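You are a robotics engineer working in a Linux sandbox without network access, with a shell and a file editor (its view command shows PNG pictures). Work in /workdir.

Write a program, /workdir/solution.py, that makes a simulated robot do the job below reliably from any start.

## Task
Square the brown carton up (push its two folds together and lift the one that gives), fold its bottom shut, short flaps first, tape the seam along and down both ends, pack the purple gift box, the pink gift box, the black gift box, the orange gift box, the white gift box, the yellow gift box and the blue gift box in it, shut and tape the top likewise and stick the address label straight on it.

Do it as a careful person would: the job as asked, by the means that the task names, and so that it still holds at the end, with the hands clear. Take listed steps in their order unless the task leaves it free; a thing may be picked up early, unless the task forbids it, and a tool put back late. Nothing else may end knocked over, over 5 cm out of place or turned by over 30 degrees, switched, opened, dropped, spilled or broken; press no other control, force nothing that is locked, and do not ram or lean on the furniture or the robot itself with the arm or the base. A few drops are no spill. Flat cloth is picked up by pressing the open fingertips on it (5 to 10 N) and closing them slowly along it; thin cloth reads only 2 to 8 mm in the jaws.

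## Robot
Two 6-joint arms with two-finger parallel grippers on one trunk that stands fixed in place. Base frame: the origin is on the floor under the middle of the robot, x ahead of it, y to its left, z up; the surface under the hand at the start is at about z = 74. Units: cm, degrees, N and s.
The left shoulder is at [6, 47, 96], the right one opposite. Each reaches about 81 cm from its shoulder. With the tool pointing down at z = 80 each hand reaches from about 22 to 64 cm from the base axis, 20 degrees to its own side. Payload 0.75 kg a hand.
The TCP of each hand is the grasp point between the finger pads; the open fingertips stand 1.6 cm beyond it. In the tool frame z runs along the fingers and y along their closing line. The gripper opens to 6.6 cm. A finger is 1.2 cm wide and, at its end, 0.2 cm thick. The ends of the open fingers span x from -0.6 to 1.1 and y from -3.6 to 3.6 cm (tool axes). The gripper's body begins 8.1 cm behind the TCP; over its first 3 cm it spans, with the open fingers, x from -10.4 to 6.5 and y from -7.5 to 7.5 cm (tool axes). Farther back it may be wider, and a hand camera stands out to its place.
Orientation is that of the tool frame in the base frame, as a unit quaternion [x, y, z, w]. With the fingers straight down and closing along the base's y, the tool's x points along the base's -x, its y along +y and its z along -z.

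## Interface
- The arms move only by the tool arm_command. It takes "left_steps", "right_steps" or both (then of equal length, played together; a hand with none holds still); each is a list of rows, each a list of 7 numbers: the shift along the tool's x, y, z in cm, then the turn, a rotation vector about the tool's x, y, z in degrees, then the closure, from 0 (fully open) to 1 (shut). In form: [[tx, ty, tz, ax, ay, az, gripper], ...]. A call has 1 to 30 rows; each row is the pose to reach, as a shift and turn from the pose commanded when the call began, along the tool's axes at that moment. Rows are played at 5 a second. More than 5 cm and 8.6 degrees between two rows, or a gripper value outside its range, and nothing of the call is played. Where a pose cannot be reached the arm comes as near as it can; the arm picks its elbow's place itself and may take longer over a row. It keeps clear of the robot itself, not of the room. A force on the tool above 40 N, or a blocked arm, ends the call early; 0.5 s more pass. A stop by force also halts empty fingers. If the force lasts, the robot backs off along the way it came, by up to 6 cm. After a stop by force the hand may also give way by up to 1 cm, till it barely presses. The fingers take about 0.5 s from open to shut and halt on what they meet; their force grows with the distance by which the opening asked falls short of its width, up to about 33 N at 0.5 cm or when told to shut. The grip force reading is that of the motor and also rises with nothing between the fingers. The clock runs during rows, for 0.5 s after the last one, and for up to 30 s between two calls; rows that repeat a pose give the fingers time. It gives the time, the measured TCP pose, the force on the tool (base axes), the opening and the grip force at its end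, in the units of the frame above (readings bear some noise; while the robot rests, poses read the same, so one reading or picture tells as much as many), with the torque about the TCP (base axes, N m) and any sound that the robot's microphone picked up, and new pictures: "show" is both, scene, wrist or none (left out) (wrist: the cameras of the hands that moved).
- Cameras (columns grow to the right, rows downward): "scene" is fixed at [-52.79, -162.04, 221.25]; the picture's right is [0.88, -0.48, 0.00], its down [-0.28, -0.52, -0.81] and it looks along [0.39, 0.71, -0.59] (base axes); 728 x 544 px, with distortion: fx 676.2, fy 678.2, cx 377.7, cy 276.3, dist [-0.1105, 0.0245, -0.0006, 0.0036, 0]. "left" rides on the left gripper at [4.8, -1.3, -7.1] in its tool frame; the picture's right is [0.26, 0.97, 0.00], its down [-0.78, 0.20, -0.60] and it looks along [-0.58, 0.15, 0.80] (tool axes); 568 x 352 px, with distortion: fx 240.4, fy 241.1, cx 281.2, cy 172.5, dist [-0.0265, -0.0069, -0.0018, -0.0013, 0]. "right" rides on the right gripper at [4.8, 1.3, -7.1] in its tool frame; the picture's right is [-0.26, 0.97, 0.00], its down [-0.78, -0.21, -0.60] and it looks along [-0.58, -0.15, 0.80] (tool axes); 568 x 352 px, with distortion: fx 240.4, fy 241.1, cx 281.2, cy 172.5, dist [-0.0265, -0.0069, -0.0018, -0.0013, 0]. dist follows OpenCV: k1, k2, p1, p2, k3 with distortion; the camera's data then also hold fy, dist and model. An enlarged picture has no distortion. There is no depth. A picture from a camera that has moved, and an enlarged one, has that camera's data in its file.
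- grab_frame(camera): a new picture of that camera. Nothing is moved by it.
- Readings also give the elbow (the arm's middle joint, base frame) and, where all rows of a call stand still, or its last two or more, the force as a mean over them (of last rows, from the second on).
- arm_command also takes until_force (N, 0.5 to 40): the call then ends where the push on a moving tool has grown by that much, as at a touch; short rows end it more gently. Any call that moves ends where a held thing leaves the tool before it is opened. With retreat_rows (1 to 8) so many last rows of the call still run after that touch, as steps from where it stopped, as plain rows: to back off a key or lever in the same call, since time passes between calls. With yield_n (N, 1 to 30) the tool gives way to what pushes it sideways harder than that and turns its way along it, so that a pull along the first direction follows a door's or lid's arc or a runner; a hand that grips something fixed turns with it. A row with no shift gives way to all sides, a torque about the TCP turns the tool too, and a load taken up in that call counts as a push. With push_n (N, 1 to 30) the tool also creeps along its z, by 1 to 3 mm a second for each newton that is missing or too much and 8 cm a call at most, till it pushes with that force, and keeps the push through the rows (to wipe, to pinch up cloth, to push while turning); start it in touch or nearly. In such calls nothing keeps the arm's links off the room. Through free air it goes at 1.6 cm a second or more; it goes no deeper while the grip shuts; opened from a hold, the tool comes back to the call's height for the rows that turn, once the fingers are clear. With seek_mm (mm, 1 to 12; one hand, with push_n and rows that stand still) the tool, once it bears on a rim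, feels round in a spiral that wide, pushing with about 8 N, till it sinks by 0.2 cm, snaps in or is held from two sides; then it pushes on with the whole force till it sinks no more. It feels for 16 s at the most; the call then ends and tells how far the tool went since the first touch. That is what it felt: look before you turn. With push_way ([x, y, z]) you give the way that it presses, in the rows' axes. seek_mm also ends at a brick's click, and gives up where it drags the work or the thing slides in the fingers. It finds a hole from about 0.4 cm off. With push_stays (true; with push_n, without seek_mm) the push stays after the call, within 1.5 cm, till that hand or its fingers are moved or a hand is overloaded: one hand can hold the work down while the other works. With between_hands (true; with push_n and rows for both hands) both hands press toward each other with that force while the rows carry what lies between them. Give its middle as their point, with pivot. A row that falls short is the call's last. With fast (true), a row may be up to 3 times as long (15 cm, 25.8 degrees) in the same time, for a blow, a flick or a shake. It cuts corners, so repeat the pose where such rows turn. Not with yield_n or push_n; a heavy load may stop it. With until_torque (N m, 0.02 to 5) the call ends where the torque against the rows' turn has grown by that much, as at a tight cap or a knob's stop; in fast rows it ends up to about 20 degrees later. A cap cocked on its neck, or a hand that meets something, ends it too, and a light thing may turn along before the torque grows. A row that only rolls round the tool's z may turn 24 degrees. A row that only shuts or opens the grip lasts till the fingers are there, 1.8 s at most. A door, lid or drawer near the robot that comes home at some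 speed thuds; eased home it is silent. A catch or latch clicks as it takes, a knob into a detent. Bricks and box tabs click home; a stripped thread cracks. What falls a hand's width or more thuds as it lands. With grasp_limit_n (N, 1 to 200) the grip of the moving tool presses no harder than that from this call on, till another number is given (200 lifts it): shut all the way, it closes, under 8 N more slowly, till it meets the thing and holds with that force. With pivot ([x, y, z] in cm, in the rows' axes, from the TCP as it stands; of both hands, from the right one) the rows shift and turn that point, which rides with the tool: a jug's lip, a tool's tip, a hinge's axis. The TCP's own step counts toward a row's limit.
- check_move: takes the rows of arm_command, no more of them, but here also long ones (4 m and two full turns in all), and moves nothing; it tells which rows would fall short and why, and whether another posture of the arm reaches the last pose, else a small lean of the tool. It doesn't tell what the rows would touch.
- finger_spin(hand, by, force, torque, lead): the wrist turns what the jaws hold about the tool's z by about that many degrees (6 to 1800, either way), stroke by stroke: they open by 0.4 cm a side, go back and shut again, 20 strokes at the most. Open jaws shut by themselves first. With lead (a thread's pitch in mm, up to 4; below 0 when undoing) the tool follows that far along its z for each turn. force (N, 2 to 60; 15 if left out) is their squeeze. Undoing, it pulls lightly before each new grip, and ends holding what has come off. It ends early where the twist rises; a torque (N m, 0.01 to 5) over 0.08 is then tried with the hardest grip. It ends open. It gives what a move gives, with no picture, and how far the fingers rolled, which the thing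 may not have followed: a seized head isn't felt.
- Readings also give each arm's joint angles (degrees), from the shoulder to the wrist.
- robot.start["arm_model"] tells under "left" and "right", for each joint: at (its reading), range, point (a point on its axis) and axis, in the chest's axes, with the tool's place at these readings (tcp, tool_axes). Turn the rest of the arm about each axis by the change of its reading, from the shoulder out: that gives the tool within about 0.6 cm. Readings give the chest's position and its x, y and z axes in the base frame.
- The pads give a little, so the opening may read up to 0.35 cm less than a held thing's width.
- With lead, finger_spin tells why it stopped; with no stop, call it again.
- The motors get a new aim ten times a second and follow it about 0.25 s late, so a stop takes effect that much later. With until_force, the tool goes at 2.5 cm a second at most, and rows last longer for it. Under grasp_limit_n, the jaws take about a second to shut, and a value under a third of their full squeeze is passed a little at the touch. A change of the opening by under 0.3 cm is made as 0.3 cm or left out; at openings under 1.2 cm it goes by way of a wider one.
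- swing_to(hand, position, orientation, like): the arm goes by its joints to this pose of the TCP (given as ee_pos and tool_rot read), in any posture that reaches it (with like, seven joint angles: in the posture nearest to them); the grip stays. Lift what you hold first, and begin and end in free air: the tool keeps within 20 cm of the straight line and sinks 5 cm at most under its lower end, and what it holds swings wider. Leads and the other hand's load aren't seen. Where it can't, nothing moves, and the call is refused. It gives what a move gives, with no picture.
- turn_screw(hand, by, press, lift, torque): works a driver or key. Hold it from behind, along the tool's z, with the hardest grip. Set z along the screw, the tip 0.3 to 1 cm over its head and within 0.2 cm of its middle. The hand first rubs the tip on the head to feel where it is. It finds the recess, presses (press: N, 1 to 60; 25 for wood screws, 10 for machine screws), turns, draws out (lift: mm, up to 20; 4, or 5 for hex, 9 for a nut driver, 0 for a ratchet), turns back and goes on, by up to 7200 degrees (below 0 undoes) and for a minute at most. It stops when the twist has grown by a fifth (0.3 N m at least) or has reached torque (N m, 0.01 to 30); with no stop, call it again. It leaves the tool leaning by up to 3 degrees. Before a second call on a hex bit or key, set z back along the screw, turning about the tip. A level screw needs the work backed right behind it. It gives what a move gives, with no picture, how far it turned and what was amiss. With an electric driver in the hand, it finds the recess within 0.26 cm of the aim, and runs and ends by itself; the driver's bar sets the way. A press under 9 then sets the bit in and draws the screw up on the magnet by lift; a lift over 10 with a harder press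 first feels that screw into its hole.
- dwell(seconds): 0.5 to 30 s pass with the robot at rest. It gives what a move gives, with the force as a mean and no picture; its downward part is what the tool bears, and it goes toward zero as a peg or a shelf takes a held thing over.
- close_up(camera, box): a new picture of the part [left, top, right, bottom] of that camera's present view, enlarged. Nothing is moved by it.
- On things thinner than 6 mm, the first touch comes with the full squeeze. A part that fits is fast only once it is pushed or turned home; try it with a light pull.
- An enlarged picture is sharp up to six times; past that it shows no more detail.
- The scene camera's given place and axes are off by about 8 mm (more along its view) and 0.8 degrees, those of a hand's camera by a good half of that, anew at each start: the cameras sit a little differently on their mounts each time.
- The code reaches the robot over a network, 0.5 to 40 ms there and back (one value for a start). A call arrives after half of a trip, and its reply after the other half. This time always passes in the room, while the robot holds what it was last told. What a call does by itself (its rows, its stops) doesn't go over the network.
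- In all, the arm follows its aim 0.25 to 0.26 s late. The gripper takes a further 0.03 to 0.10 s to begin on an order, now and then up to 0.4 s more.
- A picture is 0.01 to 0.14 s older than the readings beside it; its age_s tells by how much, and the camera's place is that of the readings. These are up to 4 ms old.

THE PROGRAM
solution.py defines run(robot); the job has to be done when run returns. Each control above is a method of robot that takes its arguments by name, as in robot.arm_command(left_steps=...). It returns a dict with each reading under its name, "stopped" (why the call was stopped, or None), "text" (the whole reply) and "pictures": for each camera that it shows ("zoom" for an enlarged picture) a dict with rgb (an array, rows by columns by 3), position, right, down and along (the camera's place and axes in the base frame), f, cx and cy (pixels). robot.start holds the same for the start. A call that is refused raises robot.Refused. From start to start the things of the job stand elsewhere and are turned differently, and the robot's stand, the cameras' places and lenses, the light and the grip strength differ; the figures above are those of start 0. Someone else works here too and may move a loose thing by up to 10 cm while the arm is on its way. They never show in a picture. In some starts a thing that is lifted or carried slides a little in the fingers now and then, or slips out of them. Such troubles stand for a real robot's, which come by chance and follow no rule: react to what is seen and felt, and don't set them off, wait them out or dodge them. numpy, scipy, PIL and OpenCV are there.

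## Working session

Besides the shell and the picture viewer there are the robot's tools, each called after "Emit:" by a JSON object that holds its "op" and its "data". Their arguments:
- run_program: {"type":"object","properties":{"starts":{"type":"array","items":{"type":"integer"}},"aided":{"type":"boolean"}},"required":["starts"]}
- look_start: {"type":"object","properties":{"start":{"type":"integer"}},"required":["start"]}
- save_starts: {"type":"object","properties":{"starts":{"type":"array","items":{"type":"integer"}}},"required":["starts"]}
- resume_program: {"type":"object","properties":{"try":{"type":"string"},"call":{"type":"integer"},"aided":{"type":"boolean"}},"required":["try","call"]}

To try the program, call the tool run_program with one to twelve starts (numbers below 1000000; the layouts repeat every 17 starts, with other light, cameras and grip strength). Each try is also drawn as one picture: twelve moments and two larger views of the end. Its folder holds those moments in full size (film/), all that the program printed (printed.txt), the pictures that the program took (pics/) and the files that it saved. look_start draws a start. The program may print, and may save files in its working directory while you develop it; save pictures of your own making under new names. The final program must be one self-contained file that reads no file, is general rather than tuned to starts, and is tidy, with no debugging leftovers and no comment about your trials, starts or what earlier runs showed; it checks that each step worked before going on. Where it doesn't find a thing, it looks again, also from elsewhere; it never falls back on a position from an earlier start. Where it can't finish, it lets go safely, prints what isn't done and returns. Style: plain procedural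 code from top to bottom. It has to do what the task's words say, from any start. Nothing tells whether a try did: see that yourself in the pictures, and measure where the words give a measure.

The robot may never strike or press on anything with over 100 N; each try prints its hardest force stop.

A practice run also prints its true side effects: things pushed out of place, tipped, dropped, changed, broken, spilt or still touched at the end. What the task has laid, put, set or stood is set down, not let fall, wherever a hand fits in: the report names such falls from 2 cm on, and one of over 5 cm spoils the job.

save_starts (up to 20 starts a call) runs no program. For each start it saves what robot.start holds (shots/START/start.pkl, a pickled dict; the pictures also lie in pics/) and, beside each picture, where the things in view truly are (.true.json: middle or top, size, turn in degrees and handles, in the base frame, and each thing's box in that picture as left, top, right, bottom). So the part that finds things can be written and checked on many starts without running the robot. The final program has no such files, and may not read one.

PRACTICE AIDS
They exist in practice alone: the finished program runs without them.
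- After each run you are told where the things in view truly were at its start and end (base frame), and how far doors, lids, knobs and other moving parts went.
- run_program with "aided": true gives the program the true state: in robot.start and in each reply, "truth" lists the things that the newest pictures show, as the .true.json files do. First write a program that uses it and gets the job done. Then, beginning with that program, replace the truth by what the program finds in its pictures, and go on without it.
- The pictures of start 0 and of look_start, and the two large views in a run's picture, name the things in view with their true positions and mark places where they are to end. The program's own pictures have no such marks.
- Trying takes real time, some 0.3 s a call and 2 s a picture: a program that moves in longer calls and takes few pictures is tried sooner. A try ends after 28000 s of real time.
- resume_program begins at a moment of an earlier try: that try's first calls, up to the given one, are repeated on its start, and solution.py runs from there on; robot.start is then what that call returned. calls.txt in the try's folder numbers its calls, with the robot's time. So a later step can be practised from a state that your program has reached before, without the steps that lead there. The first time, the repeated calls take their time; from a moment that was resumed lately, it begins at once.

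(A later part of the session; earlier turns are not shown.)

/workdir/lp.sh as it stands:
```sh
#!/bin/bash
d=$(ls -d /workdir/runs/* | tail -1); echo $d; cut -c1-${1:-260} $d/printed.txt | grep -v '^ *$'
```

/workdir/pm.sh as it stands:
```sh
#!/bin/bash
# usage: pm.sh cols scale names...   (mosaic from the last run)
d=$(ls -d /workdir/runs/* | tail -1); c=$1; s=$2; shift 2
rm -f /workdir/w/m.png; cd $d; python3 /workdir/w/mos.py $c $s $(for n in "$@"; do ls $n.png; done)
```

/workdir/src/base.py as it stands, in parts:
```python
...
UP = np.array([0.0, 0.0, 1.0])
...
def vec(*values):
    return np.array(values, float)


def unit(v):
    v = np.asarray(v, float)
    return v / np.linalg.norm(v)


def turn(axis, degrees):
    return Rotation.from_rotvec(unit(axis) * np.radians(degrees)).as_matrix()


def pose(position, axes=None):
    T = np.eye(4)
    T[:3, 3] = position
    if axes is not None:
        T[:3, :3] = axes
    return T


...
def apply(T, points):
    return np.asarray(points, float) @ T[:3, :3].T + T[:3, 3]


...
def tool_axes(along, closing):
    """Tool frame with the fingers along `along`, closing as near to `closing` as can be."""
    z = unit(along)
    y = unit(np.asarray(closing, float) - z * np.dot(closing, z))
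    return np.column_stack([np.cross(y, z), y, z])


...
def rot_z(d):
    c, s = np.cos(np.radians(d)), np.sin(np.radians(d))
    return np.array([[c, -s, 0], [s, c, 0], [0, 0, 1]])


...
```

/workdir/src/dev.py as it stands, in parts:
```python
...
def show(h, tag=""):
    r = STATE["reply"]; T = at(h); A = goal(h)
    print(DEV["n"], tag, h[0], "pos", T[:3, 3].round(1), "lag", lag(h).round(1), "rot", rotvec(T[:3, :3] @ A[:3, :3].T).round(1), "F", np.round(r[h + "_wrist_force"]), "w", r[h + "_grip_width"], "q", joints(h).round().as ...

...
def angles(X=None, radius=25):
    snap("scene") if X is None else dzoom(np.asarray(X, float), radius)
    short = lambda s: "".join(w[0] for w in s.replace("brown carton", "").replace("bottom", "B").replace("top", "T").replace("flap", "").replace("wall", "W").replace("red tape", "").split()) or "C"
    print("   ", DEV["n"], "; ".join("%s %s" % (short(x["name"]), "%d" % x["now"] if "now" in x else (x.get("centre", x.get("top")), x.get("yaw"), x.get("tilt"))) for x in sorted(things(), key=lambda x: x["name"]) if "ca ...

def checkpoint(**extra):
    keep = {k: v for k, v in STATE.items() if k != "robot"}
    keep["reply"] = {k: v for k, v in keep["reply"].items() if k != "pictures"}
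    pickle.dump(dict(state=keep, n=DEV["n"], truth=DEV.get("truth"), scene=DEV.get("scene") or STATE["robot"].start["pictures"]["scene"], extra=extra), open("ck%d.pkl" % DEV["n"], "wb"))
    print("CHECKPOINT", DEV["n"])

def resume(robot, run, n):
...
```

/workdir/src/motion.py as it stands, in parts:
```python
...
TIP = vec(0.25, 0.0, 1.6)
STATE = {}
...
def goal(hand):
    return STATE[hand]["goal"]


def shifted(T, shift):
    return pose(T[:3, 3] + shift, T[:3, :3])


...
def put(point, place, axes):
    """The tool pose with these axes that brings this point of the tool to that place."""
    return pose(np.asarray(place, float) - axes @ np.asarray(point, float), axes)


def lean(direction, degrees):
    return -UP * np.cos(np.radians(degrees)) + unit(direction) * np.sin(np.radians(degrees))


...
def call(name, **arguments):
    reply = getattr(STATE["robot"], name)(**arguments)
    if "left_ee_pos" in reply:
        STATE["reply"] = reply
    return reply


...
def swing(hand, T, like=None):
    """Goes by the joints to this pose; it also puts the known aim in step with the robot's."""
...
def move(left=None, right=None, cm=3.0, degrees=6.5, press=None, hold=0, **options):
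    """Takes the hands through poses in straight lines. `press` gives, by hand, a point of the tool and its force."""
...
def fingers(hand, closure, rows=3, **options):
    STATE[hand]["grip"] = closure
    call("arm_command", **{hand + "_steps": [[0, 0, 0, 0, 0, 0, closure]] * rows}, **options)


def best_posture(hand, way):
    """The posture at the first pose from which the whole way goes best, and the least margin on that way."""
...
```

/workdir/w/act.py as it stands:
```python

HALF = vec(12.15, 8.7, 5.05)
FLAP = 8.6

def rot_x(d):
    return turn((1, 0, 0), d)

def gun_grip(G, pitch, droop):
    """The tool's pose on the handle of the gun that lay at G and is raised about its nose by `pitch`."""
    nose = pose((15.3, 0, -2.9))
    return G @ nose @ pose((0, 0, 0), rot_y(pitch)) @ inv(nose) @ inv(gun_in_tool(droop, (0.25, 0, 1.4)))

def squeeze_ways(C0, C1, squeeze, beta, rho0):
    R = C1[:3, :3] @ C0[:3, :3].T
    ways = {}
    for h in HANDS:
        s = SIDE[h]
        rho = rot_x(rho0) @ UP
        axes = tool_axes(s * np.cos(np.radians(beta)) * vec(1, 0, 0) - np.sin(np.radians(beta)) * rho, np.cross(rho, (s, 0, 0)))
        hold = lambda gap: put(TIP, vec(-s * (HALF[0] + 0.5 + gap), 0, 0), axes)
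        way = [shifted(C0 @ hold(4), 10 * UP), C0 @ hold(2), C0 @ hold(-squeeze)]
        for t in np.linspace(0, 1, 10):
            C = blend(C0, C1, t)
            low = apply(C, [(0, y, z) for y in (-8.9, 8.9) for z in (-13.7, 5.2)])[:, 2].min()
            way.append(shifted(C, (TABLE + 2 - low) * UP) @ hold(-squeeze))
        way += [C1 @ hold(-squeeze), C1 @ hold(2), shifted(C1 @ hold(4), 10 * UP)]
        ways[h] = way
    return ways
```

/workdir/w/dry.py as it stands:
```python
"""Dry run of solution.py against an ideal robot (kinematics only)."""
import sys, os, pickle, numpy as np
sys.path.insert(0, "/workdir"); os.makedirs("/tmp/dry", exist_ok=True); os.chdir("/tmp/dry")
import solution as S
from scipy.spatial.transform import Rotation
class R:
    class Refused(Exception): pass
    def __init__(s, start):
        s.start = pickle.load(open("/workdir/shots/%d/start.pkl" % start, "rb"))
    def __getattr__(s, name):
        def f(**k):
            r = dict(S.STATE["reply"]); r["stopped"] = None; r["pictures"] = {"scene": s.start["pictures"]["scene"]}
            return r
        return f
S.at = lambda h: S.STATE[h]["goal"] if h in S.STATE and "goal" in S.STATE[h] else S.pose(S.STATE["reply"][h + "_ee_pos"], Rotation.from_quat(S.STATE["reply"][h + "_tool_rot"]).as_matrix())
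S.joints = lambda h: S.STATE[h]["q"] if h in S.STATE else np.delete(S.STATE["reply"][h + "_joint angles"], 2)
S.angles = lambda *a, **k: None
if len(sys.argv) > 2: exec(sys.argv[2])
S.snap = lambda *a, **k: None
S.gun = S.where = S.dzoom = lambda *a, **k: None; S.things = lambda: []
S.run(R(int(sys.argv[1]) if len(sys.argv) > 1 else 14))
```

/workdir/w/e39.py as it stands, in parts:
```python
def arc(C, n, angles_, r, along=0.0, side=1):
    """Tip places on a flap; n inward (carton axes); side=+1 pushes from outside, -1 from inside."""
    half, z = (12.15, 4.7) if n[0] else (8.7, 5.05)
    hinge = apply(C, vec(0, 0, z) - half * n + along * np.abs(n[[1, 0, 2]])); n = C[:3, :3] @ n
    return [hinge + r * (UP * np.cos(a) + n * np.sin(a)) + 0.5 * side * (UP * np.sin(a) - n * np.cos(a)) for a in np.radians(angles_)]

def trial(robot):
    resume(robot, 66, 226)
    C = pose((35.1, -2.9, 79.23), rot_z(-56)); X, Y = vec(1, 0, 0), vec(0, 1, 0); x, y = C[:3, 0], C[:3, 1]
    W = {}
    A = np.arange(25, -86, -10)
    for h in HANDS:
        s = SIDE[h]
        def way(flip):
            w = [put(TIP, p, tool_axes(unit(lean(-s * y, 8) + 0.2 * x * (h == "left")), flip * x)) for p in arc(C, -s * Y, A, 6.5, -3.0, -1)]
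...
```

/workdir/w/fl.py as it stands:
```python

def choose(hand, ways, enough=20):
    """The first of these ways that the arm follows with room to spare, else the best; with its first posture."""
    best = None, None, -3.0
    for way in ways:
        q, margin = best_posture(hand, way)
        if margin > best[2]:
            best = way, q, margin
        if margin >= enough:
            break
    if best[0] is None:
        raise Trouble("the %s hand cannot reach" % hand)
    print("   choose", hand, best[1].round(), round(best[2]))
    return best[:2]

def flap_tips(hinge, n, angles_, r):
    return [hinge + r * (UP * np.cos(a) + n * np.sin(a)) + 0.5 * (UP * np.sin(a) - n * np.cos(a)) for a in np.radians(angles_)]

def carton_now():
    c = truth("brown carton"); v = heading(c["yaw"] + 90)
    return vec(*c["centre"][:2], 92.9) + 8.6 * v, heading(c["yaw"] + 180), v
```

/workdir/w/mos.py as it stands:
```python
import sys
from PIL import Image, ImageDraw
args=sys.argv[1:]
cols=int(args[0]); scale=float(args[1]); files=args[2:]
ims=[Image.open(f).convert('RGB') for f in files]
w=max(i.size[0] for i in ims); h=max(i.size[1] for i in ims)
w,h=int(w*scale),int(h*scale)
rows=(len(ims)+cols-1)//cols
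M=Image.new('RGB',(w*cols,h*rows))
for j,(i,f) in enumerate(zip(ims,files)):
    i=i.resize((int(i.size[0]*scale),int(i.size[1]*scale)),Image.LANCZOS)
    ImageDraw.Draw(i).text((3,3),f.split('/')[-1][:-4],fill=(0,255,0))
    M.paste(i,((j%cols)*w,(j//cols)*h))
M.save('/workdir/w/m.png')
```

```bash
cd /workdir && ./lp.sh 170 | grep -v choose | head -12; ./pm.sh 4 0.42 'z*'
```

```text
/workdir/runs/068_start14
230  l pos [45.4  7.6 87.6] lag [-0.4 -0.7  0.6] rot [-1.2 -0.3 -0.7] F [-1. -5.  6.] w 0.0 q [  41   39   68   13   64 -110]
230  r pos [20.7 -9.1 87.2] lag [0.2 0.1 0.3] rot [ 0.6 -0.3 -0.2] F [2. 0. 8.] w 0.0 q [  71   14  109   -7   50 -138]
    231 C ([42.2, 1.6, 79.2], -57.0, 90); bB 90; bT -79; bW 92; fB 90; fT -79; i ([35.0, -3.2, 74.8], -57.0, None); lT 0
    233 C ([42.1, 1.8, 79.2], -56.0, 90); bT -38; bW 92; fT -39; i ([35.0, -3.1, 74.8], -56.0, None); lT 0; lW 87; rT -1
CHECKPOINT 233
237  l pos [34.2  5.9 85.3] lag [ 0.  -0.1  0.3] rot [-0.4 -0.5  0.2] F [ 0. -0.  6.] w 0.0 q [ 56  25  99   0  36 135]
237  r pos [44.  -8.6 80.2] lag [-0.4  0.6  0.4] rot [ 0.6 -0.1  0.7] F [-3.  1.  6.] w 0.0 q [ 49  50  62 -12  72  64]
    238 C ([42.3, 1.7, 79.2], -55.0, 90); fB 90; fT -43; lT 94; lW 87; rB 89; rT 155; rW 87
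    241 C ([42.3, 1.7, 79.2], -55.0, 90); bB 90; bW 92; fB 90; fT -39; lB 89; lT 96; lW 87
CHECKPOINT 241
243  r pos [24.1 -9.  91.4] lag [-0.2 -0.1 -0.2] rot [-0.   0.2  0.1] F [-2. -6.  0.] w 0.0 q [ 78   5 128 -71  32 102]
```

View /workdir/w/m.png

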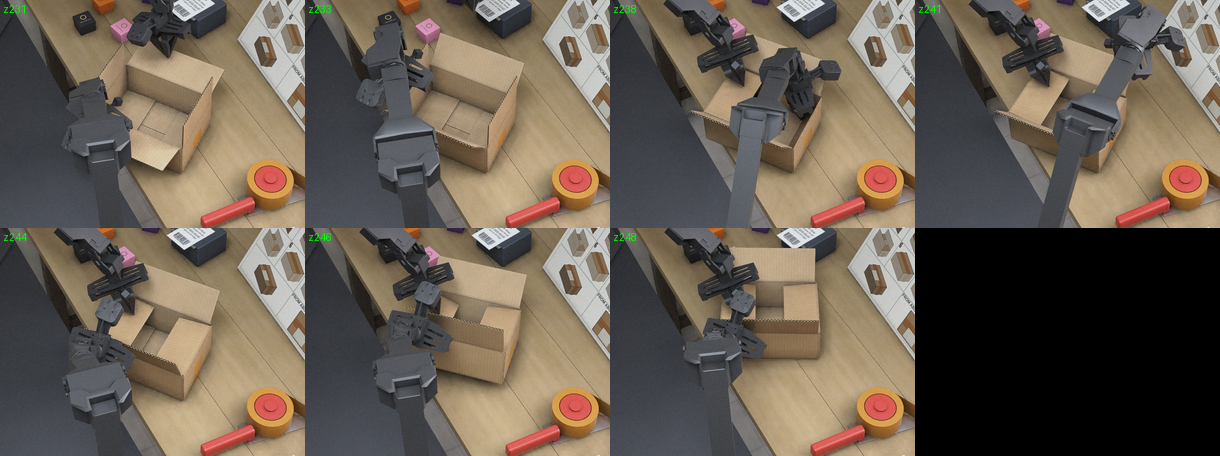

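```bash
cd /workdir
python3 - <<'EOF'
s = open("/workdir/w/e39.py").read()
open("/workdir/w/act3.py", "w").write(s[:s.index("def trial")] + '''
def pinch_way(C, n, end, angles_, flip, r=6.5, slant=25):
    """The hand on a long flap's end. n: inward, end: +-1 along the carton's x."""
    hinge, out = vec(end * 10.4, 0, 5.05) - 8.7 * n, []
    for a in np.radians(angles_):
        up, normal = UP * np.cos(a) + n * np.sin(a), n * np.cos(a) - UP * np.sin(a)
        out.append(C @ pose(hinge + r * up, tool_axes(vec(-end, 0, 0) * np.cos(np.radians(slant)) - up * np.sin(np.radians(slant)), flip * normal)))
    back = shifted(out[0], -7 * out[0][:3, 2])
    return [shifted(back, 8 * UP), back] + out
''')
EOF
cat > w/e40.py <<'EOF'

def trial(robot):
    resume(robot, 68, 241)
    C = pose((35.3, -3.2, 79.23), rot_z(-55)); X, Y = vec(1, 0, 0), vec(0, 1, 0); x, y = C[:3, 0], C[:3, 1]
    A = np.linspace(-39, 70, 12)
    ways = [pinch_way(C, Y, 1, A, f) for f in (1, -1)]
    R, q = choose("right", [w for w in ways if w[5][2, 0] < 0])
    STATE["right"]["grip"] = 0.3
    swing("right", R[0], q); move(right=R[1]); move(right=R[2], cm=1.5); fingers("right", 1, 5, grasp_limit_n=200)
    for a, b in ((3, 7), (7, 11), (11, 14)):
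        move(right=R[a:b], cm=1.2, degrees=4); show("right"); angles(C[:3, 3], 25)
    call("dwell", seconds=4); checkpoint()
    fingers("right", 0.8, 3); move(right=shifted(R[-1], 5 * x), cm=1); angles(C[:3, 3], 25)
    move(left=shifted(goal("left"), 12 * UP), right=shifted(R[-1], 12 * x + 8 * UP), cm=1); angles(C[:3, 3], 25)
    checkpoint()
EOF
./mk.sh src/base.py src/motion.py src/dev.py w/fl.py w/gun.py w/act.py w/act2.py w/act3.py w/e40.py; python3 w/dry.py | grep -v '^[0-9]' | cut -c1-100
```

```text
544 /workdir/solution.py
TROUBLE 241 the right hand cannot reach
                                                                                                    
```

Emit:
{"op": "resume_program", "data": {"try": "068_start14", "call": 241, "aided": true}}

```text
start 14: the program ran to its end; ended at 354 s after 0 calls; force stops 0; side effects: order carton left top is still touched; picture: runs/069_start14/film.png
truly, at the start (base frame, cm): brown carton middle [45.9, 2.7, 74.2], turned -89.0 degrees; purple gift box middle [57.8, 40.5, 75.9], turned -136.0 degrees; brown carton inside top [41.4, 2.6, 82.8], turned -89.0 degrees; pink gift box middle [43.4, 30.6, 75.9], turned -79.0 degrees; black gift box middle [35.3, 38.9, 75.9], turned 1.0 degrees; orange gift box middle [43.5, 44.0, 75.9], turned 94.0 degrees; white gift box middle [33.1, -46.1, 75.9], turned 173.0 degrees; yellow gift box middle [46.2, -47.7, 75.9], turned 86.0 degrees; blue gift box middle [57.9, -45.5, 75.9], turned 121.0 degrees; address label middle [62.5, 25.3, 81.5], turned -79.0 degrees; brown carton left bottom flap middle [36.9, 6.1, 74.9], turned to 0.0 degrees (shut 90.0, open 0.0); brown carton back bottom flap middle [36.8, -14.4, 75.2], turned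 to 0.0 degrees (shut 90.0, open 0.0); brown carton left wall middle [45.9, 6.2, 74.9], turned to 2.0 degrees (shut 90.0, open 0.0); brown carton right bottom flap middle [37.2, -17.9, 74.5], turned to -0.0 degrees (shut 90.0, open 0.0); brown carton front bottom flap middle [36.5, 2.5, 74.2], turned to 0.0 degrees (shut 90.0, open 0.0); brown carton back wall middle [46.2, -14.3, 75.2], turned to 178.0 degrees (shut 90.0, open 0.0)
truly, at the end (base frame, cm): brown carton middle [42.3, 1.7, 79.2], turned -55.0 degrees; purple gift box middle [57.8, 40.5, 75.9], turned -136.0 degrees; brown carton inside top [35.1, -3.2, 74.8], turned -55.0 degrees; pink gift box middle [43.4, 30.6, 75.9], turned -79.0 degrees; black gift box middle [35.3, 38.9, 75.9], turned 1.0 degrees; orange gift box middle [43.5, 44.0, 75.9], turned 94.0 degrees; white gift box middle [33.1, -46.1, 75.9], turned 173.0 degrees; yellow gift box middle [46.2, -47.7, 75.9], turned 86.0 degrees; blue gift box middle [57.6, -46.4, 75.9], turned 121.0 degrees; address label middle [62.5, 25.3, 81.5], turned -79.0 degrees; brown carton left top flap middle [30.9, 3.1, 83.4], turned to 96.6 degrees (shut 90.0, open 0.0); brown carton left wall middle [28.4, 6.5, 79.2], turned to 87.7 degrees (shut 90.0, open 0.0); brown carton front top flap middle [44.5, 3.3, 87.6], turned to -39.5 degrees (shut 90.0, open 0.0); brown carton left bottom flap middle [31.0, 3.1, 74.6], turned to 89.9 degrees (shut 90.0, open 0.0); brown carton front bottom flap middle [38.7, -0.8, 74.2], turned to 90.1 degrees (shut 90.0, open 0.0); brown carton back bottom flap middle [31.9, -6.3, 74.2], turned to 90.2 degrees (shut 90.0, open 0.0)
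truly, parts that move: brown carton left bottom flap turns from 90 (shut) to 0 (open) degrees: 0 at the start, 0 to 90 on the way, 89.9 at the end; brown carton back bottom flap turns from 90 (shut) to 0 (open) degrees: 0 at the start, 0 to 90.2 on the way, 90.2 at the end; brown carton left wall turns from 90 (shut) to 0 (open) degrees: 2 at the start, 2 to 87.8 on the way, 87.7 at the end; brown carton right bottom flap turns from 90 (shut) to 0 (open) degrees: -0 at the start, -0 to 89.9 on the way, 89.9 at the end; brown carton front bottom flap turns from 90 (shut) to 0 (open) degrees: 0 at the start, 0 to 90.1 on the way, 90.1 at the end; brown carton back wall turns from 90 (shut) to 0 (open) degrees: 178 at the start, 92.3 to 178 on the way, 92.3 at the end; brown carton front top flap turns from 90 (shut) to 0 (open) degrees: 1.2 at the start, -79.7 to 1.2 on the way, -39.5 at the end; brown carton left top flap turns from 90 (shut) to 0 (open) degrees: 0.4 at the start, 0.4 to 96.6 on the way, 96.6 at the end
TROUBLE 241 the right hand cannot reach
```

```bash
cd /workdir && ./pm.sh 5 0.36 'z*'
```

```text
ls: cannot access 'z*.png': No such file or directory
Traceback (most recent call last):
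  File "/workdir/w/mos.py", line 6, in <module>
    w=max(i.size[0] for i in ims); h=max(i.size[1] for i in ims)
ValueError: max() iterable argument is empty
```

View /workdir/w/m.png

```text
The path /workdir/w/m.png does not exist. Please provide a valid path.
```

```bash
cd /workdir && cat > w/t16.py <<'EOF'
for f in ("off", "fl", "gun", "act", "act2", "act3"): exec(open("/workdir/w/%s.py" % f).read())
Y = vec(0, 1, 0)
for C in (pose((35.3, -3.2, 79.23), rot_z(-55)), pose((37, -4, 79.23), rot_z(-50))):
  for h, n, end in (("right", Y, 1), ("left", -Y, -1), ("left", Y, -1), ("right", -Y, 1)):
    for a0 in (-40, 0):
        print(h, "near" if n[1] > 0 else "far", a0, [(slant, [("cam-" if (w := pinch_way(C, n, end, np.linspace(a0, 70, 8), f, slant=slant))[5][2, 0] < 0 else "cam+") + str(round(best_posture(h, w)[1])) for f in (1, -1)]) for slant in (0, 15, 30, 45)])
EOF
python3 w/t16.py
```

```text
right near -40 [(0, ['cam+16', 'cam--3']), (15, ['cam+11', 'cam--2']), (30, ['cam+5', 'cam--12']), (45, ['cam+-7', 'cam--27'])]
right near 0 [(0, ['cam+16', 'cam-16']), (15, ['cam+11', 'cam-11']), (30, ['cam+5', 'cam-5']), (45, ['cam+-7', 'cam--7'])]
left far -40 [(0, ['cam+-99', 'cam-19']), (15, ['cam+-99', 'cam-32']), (30, ['cam+-99', 'cam-24']), (45, ['cam+-62', 'cam--39'])]
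left far 0 [(0, ['cam+-99', 'cam-20']), (15, ['cam+-99', 'cam-29']), (30, ['cam+-99', 'cam--2']), (45, ['cam+-78', 'cam--23'])]
left near -40 [(0, ['cam-24', 'cam+10']), (15, ['cam-32', 'cam+-99']), (30, ['cam-25', 'cam+-99']), (45, ['cam--11', 'cam+-11'])]
left near 0 [(0, ['cam-24', 'cam+10']), (15, ['cam-33', 'cam+-99']), (30, ['cam-25', 'cam+-99']), (45, ['cam--37', 'cam+-67'])]
right far -40 [(0, ['cam--99', 'cam+-99']), (15, ['cam--99', 'cam+-99']), (30, ['cam--99', 'cam+-99']), (45, ['cam--99', 'cam+-99'])]
right far 0 [(0, ['cam--99', 'cam+-99']), (15, ['cam--99', 'cam+-99']), (30, ['cam--99', 'cam+-99']), (45, ['cam--99', 'cam+-99'])]
right near -40 [(0, ['cam+10', 'cam--9']), (15, ['cam+4', 'cam--9']), (30, ['cam+-9', 'cam--23']), (45, ['cam+-99', 'cam--99'])]
right near 0 [(0, ['cam+10', 'cam-10']), (15, ['cam+4', 'cam-4']), (30, ['cam+-9', 'cam--9']), (45, ['cam+-99', 'cam--99'])]
left far -40 [(0, ['cam+-99', 'cam-19']), (15, ['cam+-99', 'cam-32']), (30, ['cam+-99', 'cam-24']), (45, ['cam+-76', 'cam--26'])]
left far 0 [(0, ['cam+-4', 'cam-21']), (15, ['cam+-4', 'cam-30']), (30, ['cam+-99', 'cam-8']), (45, ['cam+-8', 'cam--8'])]
left near -40 [(0, ['cam-28', 'cam+18']), (15, ['cam-32', 'cam+-99']), (30, ['cam-25', 'cam+-99']), (45, ['cam-0', 'cam+0'])]
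left near 0 [(0, ['cam-28', 'cam+18']), (15, ['cam-32', 'cam+-99']), (30, ['cam-25', 'cam+-99']), (45, ['cam--21', 'cam+-21'])]
right far -40 [(0, ['cam--99', 'cam+-99']), (15, ['cam--99', 'cam+-99']), (30, ['cam--99', 'cam+-99']), (45, ['cam--99', 'cam+-99'])]
right far 0 [(0, ['cam--99', 'cam+-99']), (15, ['cam--99', 'cam+-99']), (30, ['cam--99', 'cam+-99']), (45, ['cam--99', 'cam+-99'])]
```

```bash
cd /workdir && cat > w/e40.py <<'EOF'

def trial(robot):
    resume(robot, 68, 233)
    C = pose((35.0, -3.1, 79.23), rot_z(-56)); X, Y = vec(1, 0, 0), vec(0, 1, 0); x, y = C[:3, 0], C[:3, 1]
    A = np.arange(-20, 101, 10)
    R0 = tool_axes(-UP, turn(UP, 45) @ -x)
    w = [put(TIP, p, turn(np.cross(x, UP), np.interp(a, [0, 90], [33, 30])) @ R0) for a, p in zip(A, arc(C, X, A, 5.5, 0.0))]
    L, q = choose("left", [[shifted(w[0], 8 * UP)] + w]); swing("left", L[0], q)
    def way(flip):
        w = [put(TIP, p, tool_axes(unit(lean(-x, np.interp(a, [20, 100], [28, 0])) + y * 0.4), flip * x)) for a, p in zip(A, arc(C, -X, A, np.interp(0, [0], [6.8]), -2.0))]
        return [shifted(w[0], 8 * UP)] + w
    R, q = choose("right", [w for w in (way(1), way(-1)) if w[-1][:3, 0] @ y < 0]); swing("right", R[0], q)
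    move(left=L[1:], right=R[1:], cm=1.0); show("left"); show("right"); angles(C[:3, 3], 20)
    G = put(TIP, apply(C, (0, -2, 4.3)), R[-1][:3, :3])
    for grip, u in ((0.75, 4.5), (0.5, 3.6), (0.25, 2.7), (0.0, 1.6)):
        STATE["right"]["grip"] = grip; move(right=shifted(G, u * x + 0.2 * UP))
    move(right=G, cm=0.5); angles(C[:3, 3], 20)
    move(left=shifted(goal("left"), 12 * UP - 4 * x), cm=1.5); show("right"); angles(C[:3, 3], 20)
    checkpoint()
    ways = [pinch_way(C, -Y, -1, np.linspace(-39, 70, 12), f, slant=15) for f in (1, -1)]
    L, q = choose("left", [w for w in ways if w[5][2, 0] < 0])
    STATE["left"]["grip"] = 0.3
    swing("left", shifted(L[0], 5 * UP), q); move(left=L[1]); move(left=L[2], cm=1.5); fingers("left", 1, 5, grasp_limit_n=200)
    for a, b in ((3, 8), (8, 14)):
        move(left=L[a:b], cm=1.2, degrees=4); show("left"); angles(C[:3, 3], 20)
    call("dwell", seconds=4); fingers("right", 0.5); move(right=shifted(G, -G[:3, 2] * 14)); angles(C[:3, 3], 20); checkpoint()
    fingers("left", 0.8, 3); move(left=shifted(L[-1], -6 * x), cm=1); angles(C[:3, 3], 20)
    checkpoint()
EOF
./mk.sh src/base.py src/motion.py src/dev.py w/fl.py w/gun.py w/act.py w/act2.py w/act3.py w/e40.py; python3 w/dry.py | grep -v '^[0-9]' | cut -c1-100
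```

```text
557 /workdir/solution.py
   choose left [ 63.  -4. 116.  -7.  35. 146.] 23
   choose right [ 28.   9.  99.  35.  57. -27.] 32
CHECKPOINT 243
   choose left [ 24.   0. 141. -56. -52.  72.] 32
CHECKPOINT 252
CHECKPOINT 254
                                                                                                    
```

Emit:
{"op": "resume_program", "data": {"try": "068_start14", "call": 233, "aided": true}}

```text
start 14: the program ran to its end; ended at 372 s after 30 calls; force stops 0; side effects: order carton back top is still touched; order carton front top is still touched; picture: runs/070_start14/film.png
truly, at the start (base frame, cm): brown carton middle [45.9, 2.7, 74.2], turned -89.0 degrees; purple gift box middle [57.8, 40.5, 75.9], turned -136.0 degrees; brown carton inside top [41.4, 2.6, 82.8], turned -89.0 degrees; pink gift box middle [43.4, 30.6, 75.9], turned -79.0 degrees; black gift box middle [35.3, 38.9, 75.9], turned 1.0 degrees; orange gift box middle [43.5, 44.0, 75.9], turned 94.0 degrees; white gift box middle [33.1, -46.1, 75.9], turned 173.0 degrees; yellow gift box middle [46.2, -47.7, 75.9], turned 86.0 degrees; blue gift box middle [57.9, -45.5, 75.9], turned 121.0 degrees; address label middle [62.5, 25.3, 81.5], turned -79.0 degrees; brown carton left bottom flap middle [36.9, 6.1, 74.9], turned to 0.0 degrees (shut 90.0, open 0.0); brown carton back bottom flap middle [36.8, -14.4, 75.2], turned to 0.0 degrees (shut 90.0, open 0.0); brown carton left wall middle [45.9, 6.2, 74.9], turned to 2.0 degrees (shut 90.0, open 0.0); brown carton right bottom flap middle [37.2, -17.9, 74.5], turned to -0.0 degrees (shut 90.0, open 0.0); brown carton front bottom flap middle [36.5, 2.5, 74.2], turned to 0.0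 degrees (shut 90.0, open 0.0); brown carton back wall middle [46.2, -14.3, 75.2], turned to 178.0 degrees (shut 90.0, open 0.0)
truly, at the end (base frame, cm): brown carton middle [38.3, 1.3, 83.1], turned -44.0 degrees; purple gift box middle [57.8, 40.5, 75.9], turned -136.0 degrees; brown carton inside top [33.8, -5.0, 77.2], turned -44.0 degrees; pink gift box middle [43.4, 30.6, 75.9], turned -79.0 degrees; black gift box middle [35.3, 38.9, 75.9], turned 1.0 degrees; orange gift box middle [43.5, 44.0, 75.9], turned 94.0 degrees; white gift box middle [33.1, -46.1, 75.9], turned 173.0 degrees; yellow gift box middle [46.2, -47.7, 75.9], turned 86.0 degrees; blue gift box middle [57.6, -46.4, 75.9], turned 121.0 degrees; address label middle [62.5, 25.3, 81.5], turned -79.0 degrees; brown carton left top flap middle [26.2, 0.1, 84.9], turned to 87.7 degrees (shut 90.0, open 0.0); brown carton front top flap middle [35.7, 0.8, 92.1], turned to 6.1 degrees (shut 90.0, open 0.0); brown carton left wall middle [24.2, 3.0, 79.5], turned to 87.7 degrees (shut 90.0, open 0.0); brown carton right top flap middle [37.3, -11.6, 90.3], turned to 49.7 degrees (shut 90.0, open 0.0); brown carton back top flap middle [23.6, -13.8, 87.9], turned to -35.1 degrees (shut 90.0, open 0.0); brown carton left bottom flap middle [28.5, 0.3, 75.7], turned to 89.9 degrees (shut 90.0, open 0.0)
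truly, parts that move: brown carton left bottom flap turns from 90 (shut) to 0 (open) degrees: 0 at the start, 0 to 90 on the way, 89.9 at the end; brown carton back bottom flap turns from 90 (shut) to 0 (open) degrees: 0 at the start, 0 to 90.2 on the way, 90.1 at the end; brown carton left wall turns from 90 (shut) to 0 (open) degrees: 2 at the start, 2 to 87.8 on the way, 87.7 at the end; brown carton right bottom flap turns from 90 (shut) to 0 (open) degrees: -0 at the start, -0 to 89.9 on the way, 89.9 at the end; brown carton front bottom flap turns from 90 (shut) to 0 (open) degrees: 0 at the start, 0 to 90.1 on the way, 90 at the end; brown carton back wall turns from 90 (shut) to 0 (open) degrees: 178 at the start, 92.2 to 178 on the way, 92.3 at the end; brown carton front top flap turns from 90 (shut) to 0 (open) degrees: 1.2 at the start, -79.7 to 6.2 on the way, 6.1 at the end; brown carton left top flap turns from 90 (shut) to 0 (open) degrees: 0.4 at the start, 0.4 to 108.3 on the way, 87.7 at the end
ft [ 24.   0. 141. -56. -52.  72.] 32
251  l pos [36.  10.2 90.7] lag [ 0.6  0.4 -0. ] rot [-0.7  1.3  1.4] F [ 5. -0.  0.] w 0.27 q [ 50  18 136  -3 -49  -8]
    252 C ([41.1, 0.4, 81.3], -59.0, 96); bB 90; bT -38; bW 92; fB 90; fT 5; lB 89; lT 98; rT 48
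stopped: stopped in row 16 (left hand): the arm was blocked; the commanded pose is now the measured one
254  l pos [32.5  7.1 90.3] lag [-0.1 -0.1 -0. ] rot [-1.6  1.4  0.1] F [-1.  1.  0.] w 1.4 q [ 66  26 134  24 -67 -50]
    255 C ([39.5, -1.8, 82.7], -51.0, 100); bB 90; fB 90; fT 6; i ([33.9, -7.4, 76.9], -51.0, None); lB 89; lT 107; lW 87; rT 49
    259 C ([39.4, -1.9, 82.9], -51.0, 101); bT -38; fB 90; fT 6; i ([33.9, -7.4, 77.0], -51.0, None); lB 89; lT 87; lW 87; rT 49
CHECKPOINT 259
stopped: stopped in row 7 (left hand): the arm was blocked; the commanded pose is now the measured one
    263 C ([38.3, 1.3, 83.1], -44.0, 101); bT -35; fB 90; fT 6; i ([33.8, -5.0, 77.2], -44.0, None); lB 89; lT 87; lW 87; rT 49
CHECKPOINT 263
```

```bash
cd /workdir && ./lp.sh 170 | grep -v choose | head -8; ./pm.sh 4 0.42 'z*'
```

```text
/workdir/runs/070_start14
237  l pos [31.   3.2 85.2] lag [ 0.2 -0.1  0.5] rot [-0.6 -0.3  0.2] F [ 2. -1.  7.] w 0.0 q [ 61  23 106  -8  20 147]
237  r pos [36.3 -8.9 85.2] lag [ 0.3 -0.   0.3] rot [ 0.4 -0.5  0. ] F [-2. -6.  2.] w 0.0 q [ 55  23 103 -14  34  31]
    238 C ([42.2, 1.9, 79.2], -55.0, 90); bT -38; bW 92; lB 89; lT 93; lW 87; rB 89; rT 94; rW 87
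    244 C ([42.3, 1.9, 79.2], -55.0, 90); bB 90; bT -38; bW 92; i ([35.1, -3.0, 74.8], -55.0, None); lB 89; lT 96; lW 87; rT 88
245  r pos [33.1 -4.4 85.3] lag [0.1 0.  0.2] rot [-0.2 -0.2 -0.1] F [-3. -4.  4.] w 6.51 q [ 62  26  97 -16  39  39]
    246 C ([42.2, 2.0, 79.2], -55.0, 90); bB 90; bT -38; bW 92; fB 90; i ([35.1, -3.0, 74.8], -55.0, None); lT 92; lW 87; rT 71
CHECKPOINT 246
```

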